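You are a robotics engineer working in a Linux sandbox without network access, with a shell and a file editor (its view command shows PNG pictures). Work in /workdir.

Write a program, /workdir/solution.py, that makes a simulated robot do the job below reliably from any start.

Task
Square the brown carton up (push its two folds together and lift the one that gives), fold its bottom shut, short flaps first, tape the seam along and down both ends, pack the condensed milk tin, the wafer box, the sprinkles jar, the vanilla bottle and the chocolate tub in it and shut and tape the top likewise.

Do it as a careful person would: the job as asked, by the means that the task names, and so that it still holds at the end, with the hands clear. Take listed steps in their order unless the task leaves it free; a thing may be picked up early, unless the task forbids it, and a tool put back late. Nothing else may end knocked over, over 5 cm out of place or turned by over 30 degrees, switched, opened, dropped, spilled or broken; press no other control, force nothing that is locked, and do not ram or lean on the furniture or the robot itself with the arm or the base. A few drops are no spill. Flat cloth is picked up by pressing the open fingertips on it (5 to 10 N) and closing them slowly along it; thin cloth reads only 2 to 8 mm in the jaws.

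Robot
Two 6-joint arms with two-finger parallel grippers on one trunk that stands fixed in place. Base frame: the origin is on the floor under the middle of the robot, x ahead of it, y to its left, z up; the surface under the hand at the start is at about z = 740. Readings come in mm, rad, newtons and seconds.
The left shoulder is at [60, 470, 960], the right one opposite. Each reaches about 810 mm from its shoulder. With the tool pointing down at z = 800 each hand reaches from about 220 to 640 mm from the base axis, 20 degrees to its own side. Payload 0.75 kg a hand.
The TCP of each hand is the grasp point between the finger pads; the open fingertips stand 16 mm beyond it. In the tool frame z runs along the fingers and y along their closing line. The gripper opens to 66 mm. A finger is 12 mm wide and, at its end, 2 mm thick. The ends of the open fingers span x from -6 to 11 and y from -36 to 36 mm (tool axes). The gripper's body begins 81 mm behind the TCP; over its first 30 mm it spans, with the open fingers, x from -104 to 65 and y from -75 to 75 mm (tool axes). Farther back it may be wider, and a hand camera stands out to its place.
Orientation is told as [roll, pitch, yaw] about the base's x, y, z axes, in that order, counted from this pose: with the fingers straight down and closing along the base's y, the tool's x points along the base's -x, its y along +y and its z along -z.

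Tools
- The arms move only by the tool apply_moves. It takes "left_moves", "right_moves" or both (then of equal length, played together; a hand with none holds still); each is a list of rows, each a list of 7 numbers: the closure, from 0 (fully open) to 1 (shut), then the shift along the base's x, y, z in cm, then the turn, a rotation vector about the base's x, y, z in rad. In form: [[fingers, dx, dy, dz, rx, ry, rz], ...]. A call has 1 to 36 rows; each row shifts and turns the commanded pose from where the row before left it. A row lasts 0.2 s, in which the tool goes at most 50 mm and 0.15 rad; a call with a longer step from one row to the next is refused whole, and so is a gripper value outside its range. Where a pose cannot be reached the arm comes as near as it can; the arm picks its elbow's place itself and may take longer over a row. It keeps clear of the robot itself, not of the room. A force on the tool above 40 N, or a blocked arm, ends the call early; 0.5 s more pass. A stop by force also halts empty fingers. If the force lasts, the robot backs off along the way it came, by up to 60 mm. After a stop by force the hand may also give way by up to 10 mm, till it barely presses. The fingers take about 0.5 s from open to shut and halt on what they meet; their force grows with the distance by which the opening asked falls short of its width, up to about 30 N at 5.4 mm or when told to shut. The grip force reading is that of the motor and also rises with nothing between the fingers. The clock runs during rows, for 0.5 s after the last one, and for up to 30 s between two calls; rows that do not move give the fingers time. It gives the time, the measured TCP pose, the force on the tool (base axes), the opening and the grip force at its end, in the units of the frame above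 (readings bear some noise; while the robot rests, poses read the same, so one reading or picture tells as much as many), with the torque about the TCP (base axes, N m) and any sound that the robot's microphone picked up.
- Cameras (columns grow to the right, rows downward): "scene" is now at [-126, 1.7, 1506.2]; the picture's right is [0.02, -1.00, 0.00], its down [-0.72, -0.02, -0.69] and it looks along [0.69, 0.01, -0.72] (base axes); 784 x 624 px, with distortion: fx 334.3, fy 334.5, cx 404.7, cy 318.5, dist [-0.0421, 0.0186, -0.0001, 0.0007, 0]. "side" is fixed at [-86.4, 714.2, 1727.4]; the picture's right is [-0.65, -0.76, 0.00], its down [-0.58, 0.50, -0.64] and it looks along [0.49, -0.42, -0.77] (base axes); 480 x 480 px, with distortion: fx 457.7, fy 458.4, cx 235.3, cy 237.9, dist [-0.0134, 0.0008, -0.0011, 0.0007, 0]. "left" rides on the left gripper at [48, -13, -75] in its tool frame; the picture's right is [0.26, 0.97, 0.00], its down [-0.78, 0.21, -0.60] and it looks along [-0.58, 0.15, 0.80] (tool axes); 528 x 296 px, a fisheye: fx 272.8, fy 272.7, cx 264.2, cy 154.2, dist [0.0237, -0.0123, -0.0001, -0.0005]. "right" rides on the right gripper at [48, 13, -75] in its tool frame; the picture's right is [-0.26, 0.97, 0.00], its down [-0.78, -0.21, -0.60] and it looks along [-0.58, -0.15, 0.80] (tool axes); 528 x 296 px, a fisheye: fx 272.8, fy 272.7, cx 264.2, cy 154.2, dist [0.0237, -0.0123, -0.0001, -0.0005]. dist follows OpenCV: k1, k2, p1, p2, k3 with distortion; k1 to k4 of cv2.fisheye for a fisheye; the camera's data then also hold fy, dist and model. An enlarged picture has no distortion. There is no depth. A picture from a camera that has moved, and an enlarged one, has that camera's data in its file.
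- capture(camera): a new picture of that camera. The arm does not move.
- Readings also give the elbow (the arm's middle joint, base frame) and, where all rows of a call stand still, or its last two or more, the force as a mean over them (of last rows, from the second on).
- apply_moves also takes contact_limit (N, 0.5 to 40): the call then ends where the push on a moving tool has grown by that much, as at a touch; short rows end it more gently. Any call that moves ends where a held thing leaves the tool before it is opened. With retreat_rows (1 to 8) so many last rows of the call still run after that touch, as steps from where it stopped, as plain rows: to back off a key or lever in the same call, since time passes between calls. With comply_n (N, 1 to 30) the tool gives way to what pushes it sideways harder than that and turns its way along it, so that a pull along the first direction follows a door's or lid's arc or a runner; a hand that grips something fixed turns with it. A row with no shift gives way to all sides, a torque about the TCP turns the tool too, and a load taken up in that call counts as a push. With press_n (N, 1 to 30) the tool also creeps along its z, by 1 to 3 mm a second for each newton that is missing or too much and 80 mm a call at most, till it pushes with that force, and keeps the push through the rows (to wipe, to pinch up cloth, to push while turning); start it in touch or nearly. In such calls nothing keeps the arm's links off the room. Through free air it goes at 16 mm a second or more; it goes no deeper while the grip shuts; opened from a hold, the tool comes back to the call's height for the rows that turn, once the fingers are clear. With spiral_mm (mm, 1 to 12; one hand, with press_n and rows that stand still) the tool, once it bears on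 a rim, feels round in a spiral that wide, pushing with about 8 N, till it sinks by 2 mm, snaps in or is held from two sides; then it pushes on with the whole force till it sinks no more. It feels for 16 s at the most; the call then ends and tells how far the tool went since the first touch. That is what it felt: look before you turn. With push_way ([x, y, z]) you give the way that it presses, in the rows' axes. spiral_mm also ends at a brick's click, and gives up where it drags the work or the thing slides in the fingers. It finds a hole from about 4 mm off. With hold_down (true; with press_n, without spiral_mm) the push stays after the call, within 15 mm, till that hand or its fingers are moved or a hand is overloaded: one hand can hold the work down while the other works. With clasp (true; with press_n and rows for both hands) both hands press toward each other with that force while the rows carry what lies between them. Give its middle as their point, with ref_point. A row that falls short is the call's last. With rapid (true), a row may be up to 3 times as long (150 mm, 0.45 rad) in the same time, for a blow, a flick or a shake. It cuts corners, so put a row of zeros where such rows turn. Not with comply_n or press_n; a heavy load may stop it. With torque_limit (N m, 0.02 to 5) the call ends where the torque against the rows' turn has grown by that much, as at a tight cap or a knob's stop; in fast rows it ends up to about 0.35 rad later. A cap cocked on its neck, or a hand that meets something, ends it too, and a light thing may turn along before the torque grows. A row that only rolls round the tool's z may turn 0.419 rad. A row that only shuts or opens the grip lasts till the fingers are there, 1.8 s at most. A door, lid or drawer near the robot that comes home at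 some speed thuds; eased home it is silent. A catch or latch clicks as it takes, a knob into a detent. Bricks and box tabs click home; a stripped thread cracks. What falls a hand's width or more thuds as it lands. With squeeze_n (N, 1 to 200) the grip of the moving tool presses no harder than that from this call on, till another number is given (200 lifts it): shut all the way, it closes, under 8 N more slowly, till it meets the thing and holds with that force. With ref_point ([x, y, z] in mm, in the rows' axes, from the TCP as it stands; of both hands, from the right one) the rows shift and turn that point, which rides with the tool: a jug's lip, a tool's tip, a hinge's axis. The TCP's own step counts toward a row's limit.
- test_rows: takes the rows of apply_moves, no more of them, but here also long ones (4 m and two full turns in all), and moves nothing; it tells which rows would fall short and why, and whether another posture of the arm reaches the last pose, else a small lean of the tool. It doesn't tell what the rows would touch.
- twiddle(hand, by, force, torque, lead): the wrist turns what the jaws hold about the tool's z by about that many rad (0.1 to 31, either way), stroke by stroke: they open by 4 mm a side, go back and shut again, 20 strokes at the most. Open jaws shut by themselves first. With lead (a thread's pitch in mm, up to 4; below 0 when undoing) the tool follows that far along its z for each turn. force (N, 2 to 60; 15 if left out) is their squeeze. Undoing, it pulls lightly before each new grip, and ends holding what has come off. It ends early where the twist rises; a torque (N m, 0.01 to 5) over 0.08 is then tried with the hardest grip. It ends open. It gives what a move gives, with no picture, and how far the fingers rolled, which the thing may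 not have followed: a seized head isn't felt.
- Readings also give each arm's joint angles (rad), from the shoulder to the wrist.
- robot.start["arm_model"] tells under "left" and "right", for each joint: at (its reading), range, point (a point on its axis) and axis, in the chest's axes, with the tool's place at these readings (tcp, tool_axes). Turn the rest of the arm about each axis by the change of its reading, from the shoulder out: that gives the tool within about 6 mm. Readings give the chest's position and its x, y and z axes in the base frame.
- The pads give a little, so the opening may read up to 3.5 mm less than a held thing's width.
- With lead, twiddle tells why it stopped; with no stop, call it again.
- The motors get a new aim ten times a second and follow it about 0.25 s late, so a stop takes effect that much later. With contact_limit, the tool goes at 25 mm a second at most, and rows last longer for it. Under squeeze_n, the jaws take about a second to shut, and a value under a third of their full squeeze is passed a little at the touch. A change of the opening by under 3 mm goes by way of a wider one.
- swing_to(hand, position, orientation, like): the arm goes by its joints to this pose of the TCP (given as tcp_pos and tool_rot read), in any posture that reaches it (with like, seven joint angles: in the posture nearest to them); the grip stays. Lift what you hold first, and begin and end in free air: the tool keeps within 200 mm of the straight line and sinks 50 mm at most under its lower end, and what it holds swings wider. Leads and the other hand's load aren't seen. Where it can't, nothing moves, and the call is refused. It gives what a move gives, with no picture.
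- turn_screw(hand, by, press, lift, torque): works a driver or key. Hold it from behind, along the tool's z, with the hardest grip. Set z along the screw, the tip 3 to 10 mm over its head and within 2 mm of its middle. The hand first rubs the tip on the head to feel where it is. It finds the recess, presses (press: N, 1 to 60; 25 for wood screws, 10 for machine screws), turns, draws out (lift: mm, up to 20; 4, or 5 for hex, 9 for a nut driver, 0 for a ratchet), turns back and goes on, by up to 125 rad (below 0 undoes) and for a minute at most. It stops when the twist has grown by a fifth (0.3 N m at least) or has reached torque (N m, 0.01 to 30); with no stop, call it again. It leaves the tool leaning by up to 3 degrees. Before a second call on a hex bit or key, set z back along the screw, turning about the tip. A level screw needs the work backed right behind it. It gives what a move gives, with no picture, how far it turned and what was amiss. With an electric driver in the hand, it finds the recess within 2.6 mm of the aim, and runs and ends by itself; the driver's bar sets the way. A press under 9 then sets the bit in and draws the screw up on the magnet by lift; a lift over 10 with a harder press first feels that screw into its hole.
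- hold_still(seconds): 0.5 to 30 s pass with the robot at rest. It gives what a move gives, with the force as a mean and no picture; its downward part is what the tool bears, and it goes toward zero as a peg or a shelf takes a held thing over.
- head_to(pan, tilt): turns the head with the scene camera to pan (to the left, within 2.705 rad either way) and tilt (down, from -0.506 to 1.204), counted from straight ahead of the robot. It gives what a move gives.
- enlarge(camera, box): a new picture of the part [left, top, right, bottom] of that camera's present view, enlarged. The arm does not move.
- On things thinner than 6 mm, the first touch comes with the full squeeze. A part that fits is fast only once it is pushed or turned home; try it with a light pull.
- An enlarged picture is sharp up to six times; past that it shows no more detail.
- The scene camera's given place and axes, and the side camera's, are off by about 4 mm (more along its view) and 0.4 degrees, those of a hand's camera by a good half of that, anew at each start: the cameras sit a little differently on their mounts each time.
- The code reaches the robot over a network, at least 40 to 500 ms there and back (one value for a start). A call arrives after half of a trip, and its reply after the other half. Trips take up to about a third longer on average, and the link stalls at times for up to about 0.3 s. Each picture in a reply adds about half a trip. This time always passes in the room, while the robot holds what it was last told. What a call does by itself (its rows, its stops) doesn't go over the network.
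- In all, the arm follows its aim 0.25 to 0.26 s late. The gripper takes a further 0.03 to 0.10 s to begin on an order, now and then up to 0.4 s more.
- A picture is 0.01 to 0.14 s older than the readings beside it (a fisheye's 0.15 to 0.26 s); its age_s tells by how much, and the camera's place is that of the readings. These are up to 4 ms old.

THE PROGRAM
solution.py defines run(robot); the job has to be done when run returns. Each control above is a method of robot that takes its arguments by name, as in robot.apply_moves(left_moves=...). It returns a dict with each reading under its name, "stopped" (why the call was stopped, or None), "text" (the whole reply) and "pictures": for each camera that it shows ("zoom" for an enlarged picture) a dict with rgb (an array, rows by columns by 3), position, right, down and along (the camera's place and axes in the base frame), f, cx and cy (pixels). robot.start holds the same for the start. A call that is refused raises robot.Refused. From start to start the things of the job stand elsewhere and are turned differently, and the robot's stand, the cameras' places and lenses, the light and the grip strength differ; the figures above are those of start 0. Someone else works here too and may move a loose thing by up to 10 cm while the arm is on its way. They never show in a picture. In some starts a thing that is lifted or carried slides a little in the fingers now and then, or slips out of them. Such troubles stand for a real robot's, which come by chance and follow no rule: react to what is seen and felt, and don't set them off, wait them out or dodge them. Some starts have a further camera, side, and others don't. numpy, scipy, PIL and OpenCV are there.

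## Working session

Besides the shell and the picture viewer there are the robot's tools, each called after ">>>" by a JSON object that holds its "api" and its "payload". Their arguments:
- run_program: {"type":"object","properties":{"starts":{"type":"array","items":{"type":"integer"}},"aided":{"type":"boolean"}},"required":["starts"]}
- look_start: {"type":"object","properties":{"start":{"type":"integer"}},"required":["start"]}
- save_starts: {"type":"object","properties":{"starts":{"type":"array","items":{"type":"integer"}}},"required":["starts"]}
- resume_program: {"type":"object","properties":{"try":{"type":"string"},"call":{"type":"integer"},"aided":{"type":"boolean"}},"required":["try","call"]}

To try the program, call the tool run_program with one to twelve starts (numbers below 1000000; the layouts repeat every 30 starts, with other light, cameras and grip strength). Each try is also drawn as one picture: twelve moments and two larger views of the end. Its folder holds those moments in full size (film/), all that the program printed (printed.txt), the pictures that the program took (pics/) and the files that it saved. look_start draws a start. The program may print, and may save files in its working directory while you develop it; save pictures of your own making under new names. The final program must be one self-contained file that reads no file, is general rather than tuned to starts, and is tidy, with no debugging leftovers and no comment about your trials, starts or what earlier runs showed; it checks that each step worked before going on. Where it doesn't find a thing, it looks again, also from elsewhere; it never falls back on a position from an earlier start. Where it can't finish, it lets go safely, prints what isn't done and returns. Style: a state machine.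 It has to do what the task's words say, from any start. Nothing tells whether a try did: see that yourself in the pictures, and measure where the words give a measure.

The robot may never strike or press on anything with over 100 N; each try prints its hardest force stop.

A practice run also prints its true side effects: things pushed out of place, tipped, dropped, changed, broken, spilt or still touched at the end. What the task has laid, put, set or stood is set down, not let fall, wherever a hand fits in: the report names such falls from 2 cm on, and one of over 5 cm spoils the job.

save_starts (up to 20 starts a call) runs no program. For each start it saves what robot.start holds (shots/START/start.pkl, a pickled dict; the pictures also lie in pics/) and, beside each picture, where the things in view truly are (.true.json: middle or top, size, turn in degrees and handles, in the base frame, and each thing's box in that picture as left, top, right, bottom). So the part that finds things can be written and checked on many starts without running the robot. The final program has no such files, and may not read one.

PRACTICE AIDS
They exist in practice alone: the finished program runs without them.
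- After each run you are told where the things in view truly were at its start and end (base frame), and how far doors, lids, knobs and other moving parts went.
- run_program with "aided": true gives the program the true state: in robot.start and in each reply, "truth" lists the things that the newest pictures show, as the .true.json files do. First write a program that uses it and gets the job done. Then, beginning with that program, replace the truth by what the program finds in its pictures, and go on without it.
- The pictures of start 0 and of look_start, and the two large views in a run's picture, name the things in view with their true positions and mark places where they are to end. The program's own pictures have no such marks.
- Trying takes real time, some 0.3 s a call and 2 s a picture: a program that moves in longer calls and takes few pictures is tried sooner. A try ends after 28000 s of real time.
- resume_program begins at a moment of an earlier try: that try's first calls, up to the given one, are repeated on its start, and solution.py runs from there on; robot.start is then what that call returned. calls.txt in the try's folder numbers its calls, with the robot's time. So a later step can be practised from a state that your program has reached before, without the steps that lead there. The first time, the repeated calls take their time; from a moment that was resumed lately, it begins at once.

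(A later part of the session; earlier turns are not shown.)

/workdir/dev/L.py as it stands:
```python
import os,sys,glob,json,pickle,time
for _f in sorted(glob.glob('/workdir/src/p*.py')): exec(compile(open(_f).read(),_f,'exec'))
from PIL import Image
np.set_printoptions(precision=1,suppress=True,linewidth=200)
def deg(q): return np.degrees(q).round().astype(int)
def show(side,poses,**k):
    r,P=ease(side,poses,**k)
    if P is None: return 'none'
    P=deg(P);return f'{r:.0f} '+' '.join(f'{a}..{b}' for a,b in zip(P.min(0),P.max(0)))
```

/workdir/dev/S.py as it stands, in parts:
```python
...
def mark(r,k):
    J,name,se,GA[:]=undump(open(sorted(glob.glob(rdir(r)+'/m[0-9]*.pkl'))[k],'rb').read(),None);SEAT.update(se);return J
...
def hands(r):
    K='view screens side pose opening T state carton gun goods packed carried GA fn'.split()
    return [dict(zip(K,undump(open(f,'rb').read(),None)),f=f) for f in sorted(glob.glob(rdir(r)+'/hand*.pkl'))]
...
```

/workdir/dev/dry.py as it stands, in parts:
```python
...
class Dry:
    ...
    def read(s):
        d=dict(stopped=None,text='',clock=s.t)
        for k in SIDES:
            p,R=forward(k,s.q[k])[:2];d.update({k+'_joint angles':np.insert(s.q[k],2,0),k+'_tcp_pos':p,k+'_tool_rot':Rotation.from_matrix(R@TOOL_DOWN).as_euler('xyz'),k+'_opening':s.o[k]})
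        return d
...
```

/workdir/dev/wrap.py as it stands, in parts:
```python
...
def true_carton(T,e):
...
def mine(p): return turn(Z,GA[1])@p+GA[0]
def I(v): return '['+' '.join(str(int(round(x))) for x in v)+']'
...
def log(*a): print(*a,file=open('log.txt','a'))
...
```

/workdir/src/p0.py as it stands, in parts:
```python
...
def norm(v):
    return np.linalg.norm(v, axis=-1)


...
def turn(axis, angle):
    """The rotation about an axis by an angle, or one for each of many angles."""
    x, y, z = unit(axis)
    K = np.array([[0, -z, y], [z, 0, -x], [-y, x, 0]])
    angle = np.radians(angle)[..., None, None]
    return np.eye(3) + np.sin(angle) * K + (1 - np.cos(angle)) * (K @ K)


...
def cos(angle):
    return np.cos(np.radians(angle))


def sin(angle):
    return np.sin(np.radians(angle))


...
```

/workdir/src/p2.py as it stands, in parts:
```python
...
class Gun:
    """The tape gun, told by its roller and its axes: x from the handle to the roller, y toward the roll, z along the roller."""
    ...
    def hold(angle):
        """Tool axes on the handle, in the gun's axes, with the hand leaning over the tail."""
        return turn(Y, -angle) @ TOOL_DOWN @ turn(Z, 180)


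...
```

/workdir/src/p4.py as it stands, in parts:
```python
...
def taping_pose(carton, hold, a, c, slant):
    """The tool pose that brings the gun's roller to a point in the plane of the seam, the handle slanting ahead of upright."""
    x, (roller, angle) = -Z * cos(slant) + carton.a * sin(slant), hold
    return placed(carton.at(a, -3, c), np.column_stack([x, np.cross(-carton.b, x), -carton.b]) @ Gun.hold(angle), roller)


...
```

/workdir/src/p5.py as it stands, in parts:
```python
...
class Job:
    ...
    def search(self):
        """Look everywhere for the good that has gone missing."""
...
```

View /workdir/v/a.jpg

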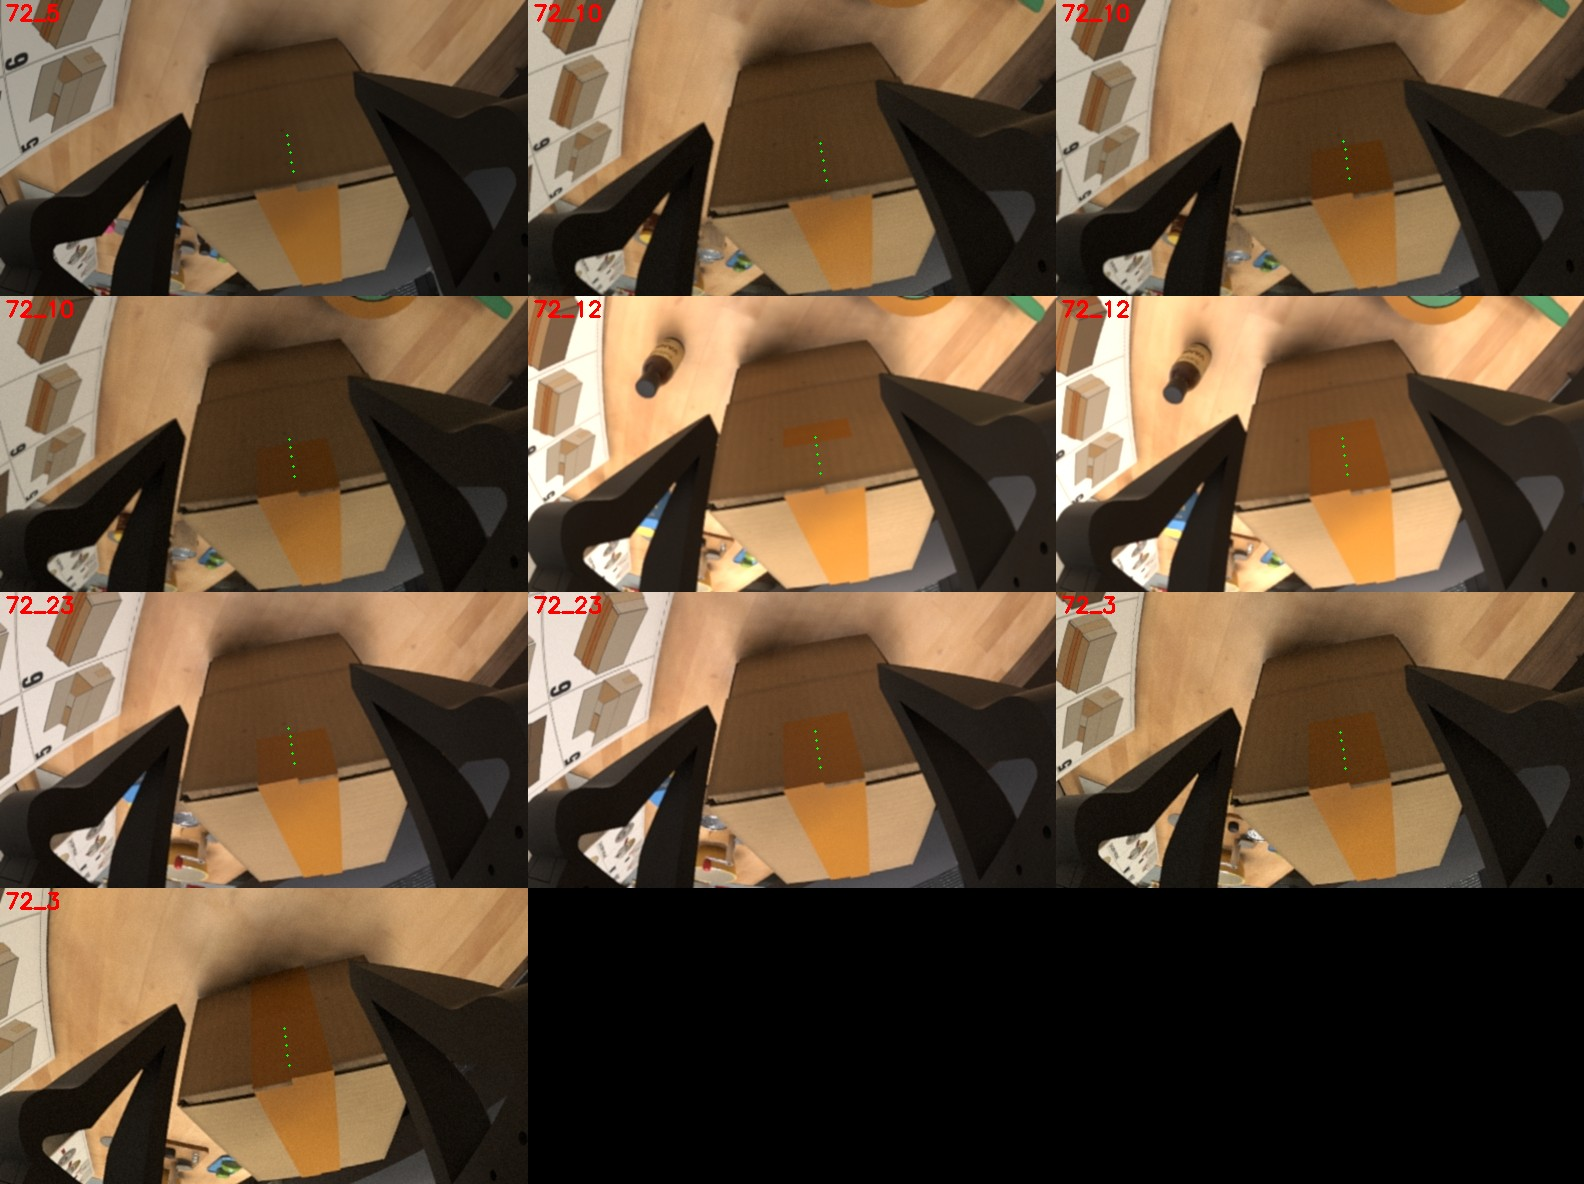

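```bash
cd /workdir && for s in 5 10 12 23 3 7; do echo == $s; grep -E '^[0-9]+ (tape) ' runs/072_start$s/log.txt | cut -c1-150 | sed 's/f\[90 9. 90 90\]//' | head -16; done; cat src/p2.py | sed -n 60,132p
```

```text
== 5
301 tape r:e[-2 -1 -2] o22 C[414 -173 871] y-47 th87  gun@[1 1 -5]
308 tape r:e[1 0 -4] o22 C[415 -173 871] y-47 th87  gun@[5 -2 -5]
313 tape r:e[-1 2 3] o22 C[415 -173 871] y-47 th87  gun@[5 -2 -6]
317 tape r:e[1 -1 -2] o23 C[415 -173 871] y-47 th87  gun@[4 2 -5]
408 tape r:e[0 0 -3] o22 C[417 -179 871] y-47 th87  gun@[-6 0 -35]
410 tape r:e[2 0 0] o23 C[417 -179 871] y-47 th87  gun@[-6 -3 -36]
411 tape r:e[-107 -71 -60] o0 C[417 -179 871] y-47 th87   thud
== 10
286 tape r:e[-3 0 -3] o22 C[402 -147 871] y-47 th87  gun@[1 2 -2]
294 tape r:e[2 -1 -3] o22 C[402 -147 871] y-47 th87  gun@[6 -2 -1]
298 tape r:e[0 3 3] o22 C[402 -147 871] y-47 th87  gun@[5 -2 -2]
302 tape r:e[0 0 -1] o22 C[402 -147 871] y-47 th87  gun@[5 1 -2]
380 tape r:e[1 1 -2] o22 C[404 -152 871] y-47 th87  gun@[-1 3 -3]
388 tape r:e[1 -1 -5] o22 C[404 -152 871] y-47 th87  gun@[4 -2 -2]
393 tape r:e[-1 1 3] o22 C[404 -152 871] y-47 th87  gun@[3 -2 -3]
397 tape r:e[1 1 -3] o22 C[404 -152 871] y-47 th87  gun@[3 1 -2]
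502 tape r:e[-2 1 -1] o22 C[407 -157 871] y-47 th87  gun@[0 3 -2]
510 tape r:e[1 0 -3] o22 C[407 -157 871] y-47 th87  gun@[5 -1 -1]
514 tape r:e[1 1 2] o22 C[407 -157 871] y-47 th87  gun@[4 -2 -1]
519 tape r:e[1 0 -1] o22 C[407 -157 871] y-47 th87  gun@[5 2 -1]
611 tape r:e[-1 3 1] o22 C[410 -162 871] y-47 th87  gun@[0 3 -5]
619 tape r:e[1 1 -4] o22 C[410 -163 871] y-47 th87  gun@[3 -2 -3]
624 tape r:e[-2 0 3] o22 C[410 -163 871] y-47 th87  gun@[4 -1 -4]
628 tape r:e[2 0 -2] o22 C[410 -163 871] y-47 th87  gun@[4 1 -4]
== 12
316 tape r:e[-1 -1 -3] o22 C[414 -134 871] y-47 th87  gun@[3 0 -1]
324 tape r:e[3 -1 -3] o22 C[414 -134 871] y-47 th87  gun@[4 0 2]
328 tape r:e[1 1 1] o22 C[414 -134 871] y-47 th87  gun@[5 0 1]
332 tape r:e[1 1 -1] o22 C[414 -134 871] y-47 th87  gun@[4 3 2]
409 tape r:e[0 -1 -3] o22 C[416 -140 871] y-48 th87  gun@[2 0 -1]
417 tape r:e[2 1 -3] o22 C[416 -140 871] y-48 th87  gun@[4 -1 1]
421 tape r:e[1 0 1] o22 C[416 -140 871] y-48 th87  gun@[4 1 1]
426 tape r:e[0 0 -2] o22 C[416 -140 871] y-48 th87  gun@[3 3 0]
514 tape r:e[-1 0 -3] o22 C[418 -147 871] y-48 th87  gun@[2 0 -1]
521 tape r:e[0 -1 -4] o22 C[418 -147 871] y-48 th87  gun@[4 1 0]
526 tape r:e[0 1 2] o22 C[418 -147 871] y-48 th87  gun@[4 0 1]
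530 tape r:e[0 1 -1] o22 C[418 -147 871] y-48 th87  gun@[4 4 1]
== 23
365 tape r:e[0 0 -3] o22 C[398 -174 871] y-48 th87  gun@[0 2 0]
373 tape r:e[1 -1 -4] o22 C[398 -174 871] y-48 th87  gun@[1 -1 -1]
378 tape r:e[2 -1 1] o22 C[398 -174 871] y-48 th87  gun@[0 -2 0]
382 tape r:e[1 0 -1] o22 C[398 -174 871] y-48 th87  gun@[0 3 -1]
478 tape r:e[-1 -1 -4] o22 C[400 -181 871] y-49 th87  gun@[1 2 -1]
486 tape r:e[2 0 -4] o22 C[400 -180 871] y-48 th87  gun@[1 -1 -2]
491 tape r:e[1 2 2] o22 C[400 -180 871] y-48 th87  gun@[1 -1 -2]
495 tape r:e[1 1 -1] o23 C[400 -180 871] y-48 th87  gun@[1 4 -1]
== 3
305 tape r:e[-1 -1 -4] o22 C[408 -171 871] y-48 th87  gun@[-1 0 -2]
313 tape r:e[2 -1 -4] o22 C[408 -171 871] y-49 th87  gun@[1 -2 0]
319 tape r:e[1 1 5] o22 C[408 -171 871] y-49 th87  gun@[1 -2 -1]
323 tape r:e[1 1 -1] o22 C[408 -171 871] y-49 th87  gun@[1 0 -1]
928 tape r:e[0 -1 -4] o22 C[408 -168 797] y-48 th93  tin[6 1 0]t0 box[6 1 0]t0 jar[5 3 0]t0 bottle[4 2 0]t0 tub[3 3 0]t0 gun@[2 1 -2]
936 tape r:e[2 0 -2] o22 C[408 -169 797] y-47 th93  tin[6 1 0]t0 box[6 1 0]t0 jar[5 3 0]t0 bottle[4 2 0]t0 gun@[4 -1 -3]
941 tape r:e[-1 2 2] o22 C[408 -169 797] y-47 th93  tin[6 1 0]t0 box[6 1 0]t0 jar[5 3 0]t0 bottle[4 2 0]t0 gun@[4 -2 -3]
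945 tape r:e[0 1 -2] o22 C[408 -169 797] y-48 th93  tin[6 1 0]t0 box[6 1 0]t0 jar[5 3 0]t0 bottle[4 2 0]t0 gun@[3 1 -3]
== 7
306 tape r:e[-1 -1 -3] o22 C[417 -145 871] y-46 th87  gun@[2 2 -1]
314 tape r:e[2 -1 -5] o22 C[417 -145 871] y-46 th87  gun@[1 -3 -2]
320 tape r:e[2 0 2] o22 C[417 -145 871] y-46 th87  gun@[2 -3 -2]
324 tape r:e[1 0 -2] o22 C[417 -145 871] y-46 th87  gun@[2 0 -2]
940 tape r:e[1 -2 -2] o22 C[411 -145 797] y-45 th93  tin[5 2 0]t0 box[5 2 0]t0 jar[4 2 0]t0 tub[3 3 0]t0 gun@[-1 2 -1]
949 tape r:e[2 0 -6] o22 C[411 -145 797] y-45 th93  tin[5 2 0]t0 box[5 2 0]t0 jar[4 2 0]t0 tub[3 3 0]t0 gun@[1 -3 -2]
954 tape r:e[1 0 3] o22 C[411 -145 797] y-45 th92  tin[5 2 0]t0 box[5 2 0]t0 jar[4 2 0]t0 gun@[1 -2 -2]
958 tape r:e[1 0 -2] o22 C[411 -145 797] y-45 th92  tin[5 2 0]t0 box[5 2 0]t0 jar[4 2 0]t0 gun@[1 0 -2]
1048 tape r:e[-2 -1 -1] o22 C[411 -147 797] y-45 th92  tin[5 -1 0]t0 box[5 0 0]t0 jar[4 0 0]t0 bottle[4 -2 0]t0 gun@[1 2 -1]
1057 tape r:e[2 0 -5] o22 C[411 -147 797] y-45 th93  tin[5 -1 0]t0 box[5 -1 0]t0 jar[4 0 0]t0 bottle[4 -2 0]t0 gun@[2 -2 -3]
1062 tape r:e[0 2 4] o22 C[411 -148 797] y-45 th92  tin[5 -1 0]t0 box[5 -1 0]t0 jar[4 0 0]t0 bottle[4 -2 0]t0 gun@[1 -2 -2]
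1067 tape r:e[0 0 -2] o22 C[411 -148 797] y-45 th93  tin[5 -1 0]t0 box[5 -1 0]t0 jar[4 -1 0]t0 bottle[4 -2 0]t0 gun@[1 0 -3]
1160 tape r:e[2 -1 -3] o22 C[412 -149 797] y-45 th93  tin[6 -3 0]t0 box[6 -2 0]t0 jar[5 -1 0]t0 bottle[4 -4 0]t0 tub[4 -2 0]t0 gun@[0 3 
1169 tape r:e[2 0 -4] o22 C[412 -149 797] y-45 th93  tin[6 -3 0]t0 box[6 -2 0]t0 jar[5 -2 0]t0 bottle[4 -4 0]t0 tub[4 -2 0]t0 gun@[2 -3 
1174 tape r:e[2 0 3] o22 C[412 -149 797] y-45 th93  tin[6 -3 0]t0 box[6 -2 0]t0 jar[5 -2 0]t0 bottle[4 -4 0]t0 tub[4 -2 0]t0 gun@[2 -2 -
1179 tape r:e[1 0 -1] o22 C[412 -149 797] y-45 th93  tin[6 -3 0]t0 box[6 -2 0]t0 jar[5 -2 0]t0 bottle[4 -4 0]t0 tub[4 -2 0]t0 gun@[3 0 -
        up = end * self.c
        crease = middle + (WALL / 2 - BOARD * (k in (NEAR, FAR))) * up + along * way
        return crease + radius * (cos(angle) * up - sin(angle) * out) + off * (cos(angle) * out + sin(angle) * up)

    def solids(self):
        """The four walls, the four flaps at the end in hand and the four at the other end; the third axis of each is its normal."""
        walls, flaps = [], {1: [], -1: []}
        for k in range(4):
            middle, out, way, half = self.wall(k)
            height = WALL / 2 - BOARD * (k in (NEAR, FAR))
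            walls.append(Solid(middle, [half + 1.5, height, BOARD / 2], np.column_stack([way, self.c, out])))
            for end, angle in ((1, self.flaps[k]), (-1, self.far_flaps)):
                centre = self.flap(k, angle, FLAP / 2, end=end)
                axes = [way] + [self.flap(k, angle, FLAP / 2 + r, 1 - r, end=end) - centre for r in (1, 0)]
                flaps[end].append(Solid(centre, [half - 3, FLAP / 2, BOARD / 2], np.column_stack(axes)))
        return walls + flaps[1] + flaps[-1]


class Gun:
    """The tape gun, told by its roller and its axes: x from the handle to the roller, y toward the roll, z along the roller."""

    ROLL, ROLL_RADIUS, HALF_WIDTH = np.array([-104.5, 60.0, 0.0]), 53.0, 29.0
    HANDLE = np.array([-190.0, 34.0, 0.0])
    WEIGHT_AT = np.array([-125.0, 45.0, 0.0])
    BALLS = np.array([[0, 5, 0, 32], [-50, 20, 0, 36], [-104.5, 60, 0, 58], [-235, 34, 0, 20], [-280, 34, 0, 20]], float)

    def __init__(self, x, y, yaw):
        self.roller, self.yaw, self.axes = np.array([x, y, TABLE + self.HALF_WIDTH]), yaw, turn(Z, yaw)

    @classmethod
    def by_roll(cls, pose):
        return cls(*(pose - turn(Z, pose[2]) @ cls.ROLL)[:2], pose[2])

    def at(self, point):
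        return self.roller + np.asarray(point) @ self.axes.T

    def solids(self):
        return [Solid(self.at(self.ROLL), [0, 0, self.HALF_WIDTH], radius=self.ROLL_RADIUS),
                Solid(self.at([-30, 10, 0]), [42, 22, self.HALF_WIDTH], self.axes),
                Solid(self.at([-215, 34, 0]), [80, 11, 17], self.axes)]

    @staticmethod
    def hold(angle):
        """Tool axes on the handle, in the gun's axes, with the hand leaning over the tail."""
        return turn(Y, -angle) @ TOOL_DOWN @ turn(Z, 180)


# Half sizes of the flat sides, radius, height, width in the jaws, how far below the top it is gripped,
# radius and height of the lid, colour of the top, and the place (a, b, turn) in the carton.
Kind = namedtuple('Kind', 'half radius height width depth lid colour slot')
GOODS = {
    'condensed milk tin': Kind((0, 0), 27.0, 66.0, 54.0, 9.0, (27.0, 3.0), 'silver', (-34, -42, 0)),
    'wafer box': Kind((35, 18), 0.0, 80.0, 36.0, 10.0, (18.0, 0.0), 'blue', (44, -28, 90)),
    'sprinkles jar': Kind((0, 0), 22.0, 75.0, 44.0, 11.0, (21.0, 12.0), 'pink', (38, 41, 0)),
    'vanilla bottle': Kind((0, 0), 17.0, 82.0, 34.0, 23.0, (10.0, 13.0), 'black', (-75, -1, 0)),
    'chocolate tub': Kind((0, 0), 23.0, 54.0, 46.0, 7.0, (23.5, 7.0), 'yellow', (-34, 26, 0)),
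}


class Good:
    """One of the things to pack, told by its centre and its axes."""

    def __init__(self, name, centre, axes):
        self.name, self.kind, self.centre, self.axes = name, GOODS[name], np.array(centre, float), axes
        self.stands = axes[2, 2] > 0.5
        self.yaw = bearing(axes[:, 0] if self.stands else axes[:, 2])

    @classmethod
    def standing(cls, name, x, y, yaw=0.0, floor=TABLE):
        return cls(name, [x, y, floor + GOODS[name].height / 2], turn(Z, yaw))

    def solid(self):
        return Solid(self.centre, [*self.kind.half, self.kind.height / 2], self.axes, self.kind.radius)
```

```bash
cd /workdir && sed -n 130,343p src/p1.py
```

```text
    path[1:, 3::2] = a[3::2] + np.outer(np.cumsum(pace) / pace.sum(), (b - a)[3::2])
    return path


def placed(point, R, spot=TIP):
    """The tool pose that brings a spot of the hand to a point."""
    return point - R @ spot, R


class Arm:
    """One arm: its calibration, what it bears, its goal and the command that leads there."""

    def __init__(self, side):
        self.side, SEAT[side] = side, NOMINAL
        self.offset = np.zeros(6)
        self.way = np.zeros(6)
        self.loads, self.held = [], []
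        self.grip = 0.0
        self.q = self.command = None

    def calibrate(self, offset, seat):
        self.q, self.offset, SEAT[self.side] = self.q + offset - self.offset, offset, seat

    def steer(self, q):
        """The pose to command so that the soft joints come to stand at the true angles q."""
        self.way = np.clip(self.way + (q - self.q) / 0.004, -1, 1)
        tau = torques(self.side, q, self.loads)
        lag = GIVE * tau - self.way * (DRAG + DRAG_BY_LOAD * np.abs(tau))
        self.q = q
        return forward(self.side, q - self.offset - lag, NOMINAL)[:2]

    def row(self, p, R, grip):
        """The row that takes the command to this pose."""
        shift, spin = np.round((p - self.command[0]) / 10, 2), np.round(rotvec(R @ self.command[1].T), 3)
        self.command, self.grip = (self.command[0] + 10 * shift, rotation(spin) @ self.command[1]), grip
        return [float(grip), *shift.tolist(), *spin.tolist()]

    def press(self, force):
        """From the next move on, bear down with the fingertips."""
        self.loads = [(TIP, force * Z)] if force else []


class Arms:
    """Both arms, moved through true tool poses."""

    def __init__(self, robot):
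        self.robot = robot
        self.last = robot.start
        self.heard = ''  #D
        self.arm = {side: Arm(side) for side in SIDES}
        for side in SIDES:
            self.adopt(side)

    def __getitem__(self, side):
        return self.arm[side]

    def joints(self, side):
        return np.delete(self.last[side + '_joint angles'], 2) + self[side].offset

    def pose(self, side):
        return forward(side, self.joints(side))[:2]

    def goal(self, side):
        return forward(side, self[side].q)[:2]

    def opening(self, side):
        return self.last[side + '_opening']

    def body(self, side):
        return body(side, self.joints(side), self.opening(side), self[side].held)

    def adopt(self, side):
        """Take the measured pose for the commanded one."""
        R = Rotation.from_euler('xyz', self.last[side + '_tool_rot']).as_matrix() @ TOOL_DOWN
        self[side].command, self[side].q = (np.array(self.last[side + '_tcp_pos'], float), R), self.joints(side)

    def swing(self, side, q):
        """Go to a posture by an absolute command, which the relative rows then count from; tells whether the robot did."""
        arm, before = self[side], self[side].q
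        p, R = arm.steer(q)
        rpy = Rotation.from_matrix(R @ TOOL_DOWN).as_euler('xyz')
        try:
            self.last = self.robot.swing_to(hand=side, position=p.tolist(), orientation=rpy.tolist(),
                                            like=np.insert(q - arm.offset, 2, 0).tolist())
        except self.robot.Refused:
            print('   refused', side)  #D
            arm.q = before
            return False
        arm.command = p, R
        if self.last['stopped']:
            raise Trouble(self.last['stopped'])
        return True

    def settle(self):
        """Give both arms a known command that keeps them where they are."""
        for side in SIDES:
            self.adopt(side)
            with contextlib.suppress(Trouble):
                self.swing(side, np.clip(self[side].q, LOW + 0.05, HIGH - 0.05))

    def play(self, frames, rest=0, **options):
        """Run through frames, each a dict of (posture, closure) by side."""
        sides = list(frames[0])
        steps = [{s: (*self[s].command, self[s].grip) for s in sides}]
        for frame in frames:
            old, new = steps[-1], {s: (*self[s].steer(q), grip) for s, (q, grip) in frame.items()}
            n = max(count(old[s], new[s], 49, 8.4) for s in sides)
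            steps += [{s: (*blend(old[s], new[s], (k + 1) / n), new[s][2]) for s in sides} for k in range(n)]
        steps += [steps[-1]] * rest
        for first in range(1, len(steps), 36):
            rows = {s + '_moves': [self[s].row(*step[s]) for step in steps[first:first + 36]] for s in sides}
            self.last = self.robot.apply_moves(**rows, **options)
            lines = self.last['text'].split('\n')
            self.heard += ' '.join(line for line in lines if 'heard' in line)  #D
            why = self.last['stopped'] or next((line for line in lines if 'out of reach' in line), None)
            if why:
                print('   why', why[60:330])  #D
                raise Trouble(why)
        for s in sides:
            if np.abs(self.joints(s) - self[s].q).max() > 1:
                self[s].q = self.joints(s)

    def move(self, left=None, right=None, speed=150.0, spin=35.0, rest=0, **options):
        """Go straight through way points (position, axes[, closure]) of one hand or, in step, of both. None keeps a part as it is."""
        paths = {s: w if isinstance(w, list) else [w] for s, w in zip(SIDES, (left, right)) if w is not None}
        frames = [{s: (self[s].q, self[s].grip) for s in paths}]
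        for i in range(max(map(len, paths.values()))):
            legs = {}
            for s, path in paths.items():
                a, w = forward(s, frames[-1][s][0]), path[min(i, len(path) - 1)]
                b = a[0] if w[0] is None else np.asarray(w[0], float), a[1] if w[1] is None else w[1]
                legs[s] = a, b, w[2] if len(w) > 2 else frames[-1][s][1]
            n = max(count(a, b, 0.2 * speed, 0.2 * spin) for a, b, _ in legs.values())
            for k in range(1, n + 1):
                frames.append({s: (posture(s, *blend(a, b, k / n), frames[-1][s][0]), grip) for s, (a, b, grip) in legs.items()})
                for s in paths:
                    if frames[-1][s][0] is None or np.abs(frames[-1][s][0] - frames[-2][s][0]).max() > 2:
                        raise Trouble(f'the {s} hand cannot reach {np.round(legs[s][1][0])}')
        self.play(frames[1:], rest, **options)

    def shift(self, left=None, right=None, **options):
        self.move(**{s: (self.goal(s)[0] + by, None) for s, by in zip(SIDES, (left, right)) if by is not None}, **options)

    def route(self, side, start, goal, solids, safe=22.0):
        """Postures between which the arm can go straight in joint space without touching anything."""
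        held = self[side].held
        nodes = [start, goal]
        for q in (start, goal):
            p, R = forward(side, q)[:2]
            inward = unit((SHOULDER[side] - p) * LEVEL)
            aside = 60 * Z + 45 * heading(np.arange(0, 360, 60))
            for step in (50 * Z, 130 * Z + 30 * inward, -60 * R[:, 2], 100 * Z - 100 * R[:, 2], 150 * Z + 150 * inward, *aside):
                nodes.append(posture(side, p + step, R, q))
        spread = np.random.default_rng(0).uniform(-1, 1, (80, 6)) * [0.6, 0.5, 0.5, 0.4, 0.5, 0.5] - [0, 0.4, 0, 0, 0, 0]
        nodes += [q for q in np.linspace(start, goal, 80) + spread if margin(q) > 0.06 and abs(q[4]) > 0.4]
        nodes = np.array([q for q in nodes if q is not None])
        centres = body(side, nodes, 66, held).centres[:, ::4]
        length = norm(centres[:, None] - centres).max(-1) + 40 * norm(nodes[:, None] - nodes) + 30
        opening = max(self.opening(side), 66 * (1 - self[side].grip))

        def room(path):
            balls = body(side, path, opening, held)
            return np.array([balls.clearance([solid]) for solid in solids]), balls.centres[:, ::4]

        def clear(path):
            have, where = room(path)
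            allowed = [at_ends[:, k, None] - 2 + 0.1 * np.maximum(norm(where - centres[k]).max(-1) - 30, 0) for k in (0, 1)]
            return (have >= np.minimum(np.minimum(*allowed), safe)).all(0)

        at_ends = room(nodes[:2])[0]
        length[:, ~clear(nodes)] = np.inf
        checked = set()
        for _ in range(400):
            before = dijkstra(length, indices=0, return_predecessors=True)[1]
            if before[1] < 0:
                break
            way = [1]
            while way[0]:
                way.insert(0, before[way[0]])
            for i, j in zip(way, way[1:]):
                if (i, j) not in checked and not clear(glide(nodes[i], nodes[j], int(length[i, j] / 15))).all():
                    length[i, j] = length[j, i] = np.inf
                    break
                checked.add((i, j))
            else:
                return nodes[way]
        if safe > 3:
            return self.route(side, start, goal, solids, safe / 3)
        raise Blocked(f'the {side} arm finds no free way')

    def travel(self, side, goal, solids, grip=None, speed=260.0):
        """Take one arm to a posture through free air; where the wrist passes through straight, it swings by its joints."""
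        arm = self[side]
        way = self.route(side, arm.q, goal, TRUNK + list(solids) + [self.body(OTHER[side])])
        track = []
        for a, b in zip(way, way[1:]):
            n = max(count(forward(side, a), forward(side, b), 0.17 * speed, 7.4), int(np.abs(b - a).max() / 0.2) + 1)
            track += list(glide(a, b, n + 1)[1:])
        grip = arm.grip if grip is None else grip
        frames = [{side: (q, max(grip, arm.grip))} for q in track[:-1]] + [{side: (goal, grip)}]
        while frames:
            bends = np.array([frame[side][0][4] for frame in frames]) * np.sign(arm.q[4])
            if bends.min() >= 0:
                return self.play(frames)
            across = np.argmax(bends < 0)
            before = max(np.flatnonzero(bends[:across] > 0.2) + 1, default=0)
            after = across + min(np.flatnonzero(np.abs(bends[across:]) > 0.2), default=len(frames) - 1 - across)
            if before:
                self.play(frames[:before])
            if not self.swing(side, frames[after][side][0]):
                self.play(frames[before:after + 1])
                if np.abs(self.joints(side) - frames[after][side][0]).max() > 0.5:
                    raise Trouble(f'the {side} wrist did not turn over')
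            frames = frames[after:]
```

```bash
cd /workdir; cat dev/mk; cat > /tmp/a.py <<'E'
exec(open('/workdir/dev/S.py').read())
H=hands('72_10')
for h in H:
    if h['state']=='tape': print(h['T']['green tape gun']);print([k for k in h['T']]);break
E
python3 /tmp/a.py; ls runs/072_start10 | tr '\n' ' ' | cut -c1-1500
```

```text
#!/usr/bin/env python3
# mk "python settings" [run markindex]
import sys,glob,base64,zlib,os
s=''.join(open(f).read() for f in sorted(glob.glob('/workdir/src/p*.py')))+open('/workdir/dev/wrap.py').read()
for a in sys.argv[1].split('@'): s+='\n'+(open('/workdir/dev/'+a).read() if a.endswith('.py') else a)+'\n'
if len(sys.argv)>2:
    a=sys.argv[2].split('_');r=glob.glob(f'/workdir/runs/{int(a[0]):03d}_'+(f'start{a[1]}' if a[1:] else '*'))[0];f=glob.glob(f'{r}/m{int(sys.argv[3]):02d}_*.pkl')[0];t=float(f[:-4].split('_')[-1])
    s+=f'\nRESUME={base64.b64encode(zlib.compress(open(f,"rb").read()))!r}\n'
    L=[l.split() for l in open(r+'/calls.txt')]
    print(os.path.basename(r),os.path.basename(f),min(L,key=lambda l:abs(float(l[1])-t))[:3])
open('/workdir/solution.py','w').write(s)
{'name': 'green tape gun', 'centre': [571.0, -330.0, 1042.0], 'size': [307.0, 125.0, 58.0], 'yaw': 128.0, 'tilt': 92, 'foot_top_z': [880.0, 1205.0], 'handles': [[595.0, -362.0, 1129.0]]}
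['brown carton', 'condensed milk tin', 'inside', 'wafer box', 'sprinkles jar', 'vanilla bottle', 'chocolate tub', 'crank paddle', 'coil spring', 'lock knob', 'avocado wedge', 'oak peg board', 'avocado cube', 'blue tasting dish', 'back bottom flap', 'front bottom flap', 'left bottom flap', 'back wall', 'left wall', 'push pop tube', 'push pop lid', 'plunger', 'sieve disc', 'yellow pudding basin', 'left top flap', 'front top flap', 'green tape gun', 'back top flap', 'carton leaflet', 'right wall', 'right top flap', 'right bottom flap']
a00_put_gun_back.jpg a01_trouble.jpg a02_put_gun_back.jpg a03_put_gun_back.jpg a04_put_gun_back.jpg a05_put_gun_back.jpg calls.txt film film.png hand00.pkl hand01.pkl hand02.pkl hand03.pkl hand04.pkl hand05.pkl hand06.pkl hand07.pkl hand08.pkl hand09.pkl hand10.pkl hand11.pkl hand12.pkl hand13.pkl hand14.pkl hand15.pkl hand16.pkl hand17.pkl hand18.pkl log.txt look00.pkl look01.pkl look02.pkl look03.pkl look04.pkl look05.pkl look06.pkl look07.pkl look08.pkl look09.pkl look10.pkl look11.pkl look12.pkl look13.pkl look14.pkl look15.pkl look16.pkl look17.pkl look18.pkl look19.pkl look20.pkl look21.pkl look22.pkl look23.pkl look24.pkl look25.pkl look26.pkl look27.pkl look28.pkl look29.pkl m00_survey_0.0.pkl m01_make_room_80.5.pkl m02_make_room_120.4.pkl m03_make_room_143.3.pkl m04_slide_146.7.pkl m05_slide_163.3.pkl m06_square_163.3.pkl m07_stand_186.1.pkl m08_fold_first_flap_205.2.pkl m09_fold_second_flap_220.4.pkl m10_fold_short_flaps_231.1.pkl m11_fold_long_flaps_241.9.pkl m12_check_tape_262.6.pkl m13_hold_long_flaps_262.6.pkl m14_take_gun_268.2.pkl m15_tape_285.1.pkl m16_tape_seam_302.3.pkl m17_put_gun_back_341.4.pkl m18_check_tape_359.6.pkl m19_hold_long_flaps_359.6.pkl m20_take_gun_368.5.pkl m21_tape_379.2.pkl m22_tape_seam_397.0.pkl m23_put_gun_back_436.5.pkl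 m24_recover_444.5.pkl m25_check_tape_467.1.pkl m26_hold_long_flaps_475.5.pkl m27_take_gun_483.0.pkl m28_tape_500.6.pkl m29_tape_seam_518.8.pkl m30_put_gun_back_558.1.pkl m31_check_tape_576.0.pkl m32_hold_long_flaps_585.
```

```bash
cd /workdir && cat > /tmp/a.py <<'E'
exec(open('/workdir/dev/S.py').read())
import re
for d in sorted(glob.glob('/workdir/runs/07[12]_*')):
    r=os.path.basename(d)[1:3]+'_'+d.split('start')[1]
    H=[h for h in hands(r) if h['state']=='tape']
    ms=sorted(glob.glob(d+'/m[0-9]*.pkl'));ks=[k for k,f in enumerate(ms) if re.search(r'_tape_\d',f)]
    res=re.findall(r'hold 0.*',open(d+'/printed.txt').read())
    g0=[h for h in hands(r) if h['state']=='take_gun'][0]['T']['green tape gun']
    hl=(np.array(g0['handles'][0])-g0['centre'])@turn(Z,g0['yaw'])
    for h,k,rs in zip(H,ks,res):
        if k+1>=len(ms): continue
        J=mark(r,k+1);g=h['T']['green tape gun'];c=J.carton
        v=mine(np.array(g['handles'][0]))-mine(np.array(g['centre']))
        # plane coords (a, z)
        ang=np.degrees(np.arctan2(v@c.a,v[2]))
        f=lambda s:(lambda x:np.column_stack([x,np.cross(-c.b,x),-c.b]))(-Z*cos(s)+c.a*sin(s))
        s=min(np.arange(-60,0,.1),key=lambda s:norm((f(s)@hl-v)[[2]])**2+((f(s)@hl-v)@c.a)**2)
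        rol=mine(np.array(g['centre']))+f(s)@[141.5,-50.5,0]
        p,R=h['pose'];est=p+R@J.hold[0]
        print(r,I(hl),'slant %.1f'%s,'true-est a,c',I([(rol-est)@c.a,(rol-est)[2]]),'foot',I([g['foot_top_z'][0]-est[2]]),'box',I([(mine(true_carton(h['T'],c).centre)-c.centre)@c.a]),rs[:50])
E
python3 /tmp/a.py
```

```text
Traceback (most recent call last):
  File "/tmp/a.py", line 19, in <module>
    p,R=h['pose'];est=p+R@J.hold[0]
                          ~~~~~~^^^
TypeError: 'NoneType' object is not subscriptable
```

```bash
cd /workdir && cat > /tmp/a.py <<'E'
exec(open('/workdir/dev/S.py').read())
import re
for d in sorted(glob.glob('/workdir/runs/07[12]_*')):
    r=os.path.basename(d)[1:3]+'_'+d.split('start')[1]
    H=[h for h in hands(r) if h['state']=='tape']
    ms=sorted(glob.glob(d+'/m[0-9]*.pkl'));ks=[k for k,f in enumerate(ms) if re.search(r'\d_tape_\d',f)]
    res=re.findall(r'hold 0.*',open(d+'/printed.txt').read())
    L=open(d+'/log.txt').read().split('\n');es=[np.array(re.search(r'e\[(.*?)\]',b).group(1).split(),float) for a,b in zip(L,L[1:]) if ' take_gun ' in a and ' tape ' in b]
    g0=[h for h in hands(r) if h['state']=='take_gun'][0]['T']['green tape gun']
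    hl=(np.array(g0['handles'][0])-g0['centre'])@turn(Z,g0['yaw'])
    for h,k,rs,e in zip(H,ks,res,es):
        if k+1>=len(ms): continue
        J=mark(r,k+1);g=h['T']['green tape gun'];c=J.carton
        v=mine(np.array(g['handles'][0]))-mine(np.array(g['centre']))
        f=lambda s:(lambda x:np.column_stack([x,np.cross(-c.b,x),-c.b]))(-Z*cos(s)+c.a*sin(s))
        s=min(np.arange(-60,0,.1),key=lambda s:norm((f(s)@hl-v)[[2]])**2+((f(s)@hl-v)@c.a)**2)
        rol=mine(np.array(g['centre']))+f(s)@[141.5,-50.5,0]
        p,R=taping_pose(c,(-Gun.HANDLE @ Gun.hold(52), 52),130,35,-35);est=p+e+R@J.hold[0]
        print(r,I(hl),'slant %.1f'%s,'true-est a,b,c',I([(rol-est)@c.a,(rol-est)@c.b,(rol-est)[2]]),'foot',I([g['foot_top_z'][0]-est[2]]),'box',I([(mine(true_carton(h['T'],c).centre)-c.centre)@c.a]),rs[:42])
E
python3 /tmp/a.py
```

```text
71_1 [-93 -18 0] slant -35.0 true-est a,b,c [-1 -7 -1] foot [-76] box [-1] hold 0.45 [ 2.2 -1.  -5.4] 54 r0 r215 tape
71_1 [-93 -18 0] slant -35.0 true-est a,b,c [-3 -9 -1] foot [-76] box [0] hold 0.44 [ 2.4 -0.2 -9.2] 54 r0 r4snap51 
71_18 [-94 -17 0] slant -34.8 true-est a,b,c [1 6 -4] foot [-80] box [0] hold 0.49 [ 0.4 -1.6 10.2] 49 r0 r218 tape
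71_18 [-94 -17 0] slant -34.3 true-est a,b,c [3 12 1] foot [-74] box [1] hold 0.49 [ 3.5 -0.2 13.2] 48 r0 r252 tape
71_21 [-94 -17 0] slant -34.5 true-est a,b,c [0 14 -4] foot [-80] box [0] hold 0.48 [-0.4  1.2 18.3] 47 r0 r214 tape
71_21 [-94 -17 0] slant -34.7 true-est a,b,c [-1 10 -4] foot [-80] box [2] hold 0.46 [-0.6  2.6 18.3] 47 r0 r248 tape
71_29 [-94 -18 0] slant -35.4 true-est a,b,c [-2 -6 -3] foot [-79] box [-1] hold 0.45 [ 4.   0.6 -4.7] 53 r0 r216 tape
71_29 [-94 -18 0] slant -35.1 true-est a,b,c [3 -5 -2] foot [-78] box [0] hold 0.45 [ 4.6 -0.7 -5. ] 54 r0 r246 tape
71_4 [-94 -16 0] slant -33.9 true-est a,b,c [4 -9 -8] foot [-81] box [0] hold 0.43 [ 1.8 -0.7 -8.4] 55 r0 r215 tape
71_4 [-94 -16 0] slant -34.0 true-est a,b,c [4 -9 -4] foot [-78] box [3] hold 0.44 [ -2.4  -0.7 -10.6] 56 r0 r2snap
71_9 [-94 -18 0] slant -35.9 true-est a,b,c [-3 3 -2] foot [-79] box [-1] hold 0.48 [ 0.  -0.2  6.7] 50 r0 r216 tape
71_9 [-94 -18 0] slant -35.5 true-est a,b,c [-4 -8 -3] foot [-80] box [0] hold 0.47 [ 0.2 -0.7 -9.4] 55 r0 r4snap41 
72_10 [-94 -17 0] slant -35.1 true-est a,b,c [4 -6 -2] foot [-78] box [0] hold 0.47 [ 3.6 -2.8 -9.5] 55 r0 r015 tape
72_10 [-94 -17 0] slant -35.3 true-est a,b,c [0 -11 -5] foot [-80] box [-1] hold 0.45 [  1.5  -2.6 -10.8] 55 r0 r021 t
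72_10 [-94 -17 0] slant -34.7 true-est a,b,c [3 -7 -5] foot [-80] box [-1] hold 0.46 [ 3.  -2.1 -8.8] 55 r0 r128 tape
72_10 [-94 -17 0] slant -35.0 true-est a,b,c [3 -11 -8] foot [-84] box [0] hold 0.45 [  0.4  -3.3 -13.4] 56 r0 r034 t
72_10 [-94 -17 0] slant -34.7 true-est a,b,c [2 -9 -6] foot [-81] box [-1] hold 0.44 [ 3.  -2.  -9.1] 55 r0 r140 tape
72_11 [-93 -17 0] slant -34.6 true-est a,b,c [3 -8 -6] foot [-80] box [0] hold 0.44 [ 1.7 -1.4 -8.2] 55 r0 r213 tape
72_11 [-93 -17 0] slant -35.1 true-est a,b,c [0 -11 -3] foot [-79] box [0] hold 0.44 [ 2.4 -1.5 -7.9] 55 r0 r3snap39 
72_12 [-93 -18 0] slant -35.8 true-est a,b,c [3 -2 -1] foot [-79] box [0] hold 0.47 [ 2.7 -2.  -2.8] 53 r0 r116 tape
72_12 [-93 -18 0] slant -35.4 true-est a,b,c [1 -3 -1] foot [-78] box [0] hold 0.47 [ 2.6 -2.1 -4.3] 54 r0 r122 tape
72_12 [-93 -18 0] slant -35.2 true-est a,b,c [2 -5 -3] foot [-79] box [0] hold 0.5 [ 2.4 -0.9 -4.8] 55 r0 r228 tape 
72_23 [-93 -18 0] slant -35.3 true-est a,b,c [0 -7 -2] foot [-77] box [0] hold 0.47 [-1.5 -0.1 -7.9] 54 r0 r117 tape
72_23 [-93 -18 0] slant -35.3 true-est a,b,c [-3 -5 0] foot [-76] box [0] hold 0.45 [-0.8  1.1 -9.8] 54 r0 r123 tape
72_3 [-94 -18 0] slant -35.4 true-est a,b,c [0 -10 -1] foot [-78] box [-1] hold 0.46 [ -1.3  -1.9 -12.1] 56 r0 r114 t
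72_3 [-94 -18 0] slant -35.1 true-est a,b,c [-1 -9 0] foot [-76] box [0] hold 0.42 [  1.6  -1.1 -13.2] 56 r0 r3snap
72_5 [-93 -17 0] slant -35.0 true-est a,b,c [0 -10 -4] foot [-79] box [0] hold 0.44 [  2.   -1.5 -17.2] 57 r0 r017 t
72_6 [-94 -16 0] slant -35.2 true-est a,b,c [-4 13 -7] foot [-83] box [0] hold 0.22 [-9.7  7.7 17.2] 43   TROUBLE ta
72_6 [-94 -16 0] slant -34.3 true-est a,b,c [2 -2 -5] foot [-79] box [0] hold 0.45 [-0.1 -1.2 -2.4] 53 r0 r225 tape
72_7 [-94 -17 0] slant -34.8 true-est a,b,c [-2 -9 0] foot [-76] box [0] hold 0.48 [  0.    1.8 -12.3] 56 r0 r214 t
72_7 [-94 -17 0] slant -35.2 true-est a,b,c [-3 -6 -1] foot [-78] box [2] hold 0.47 [ 1.5 -0.2 -9.9] 54 r0 r244 tape
72_7 [-94 -17 0] slant -35.0 true-est a,b,c [0 -5 -3] foot [-78] box [-3] hold 0.47 [  1.7   0.  -10.8] 55 r0 r250 t
72_7 [-94 -17 0] slant -35.2 true-est a,b,c [-4 -10 0] foot [-77] box [-2] hold 0.47 [ -0.1   0.4 -13. ] 56 r0 r256 t
```

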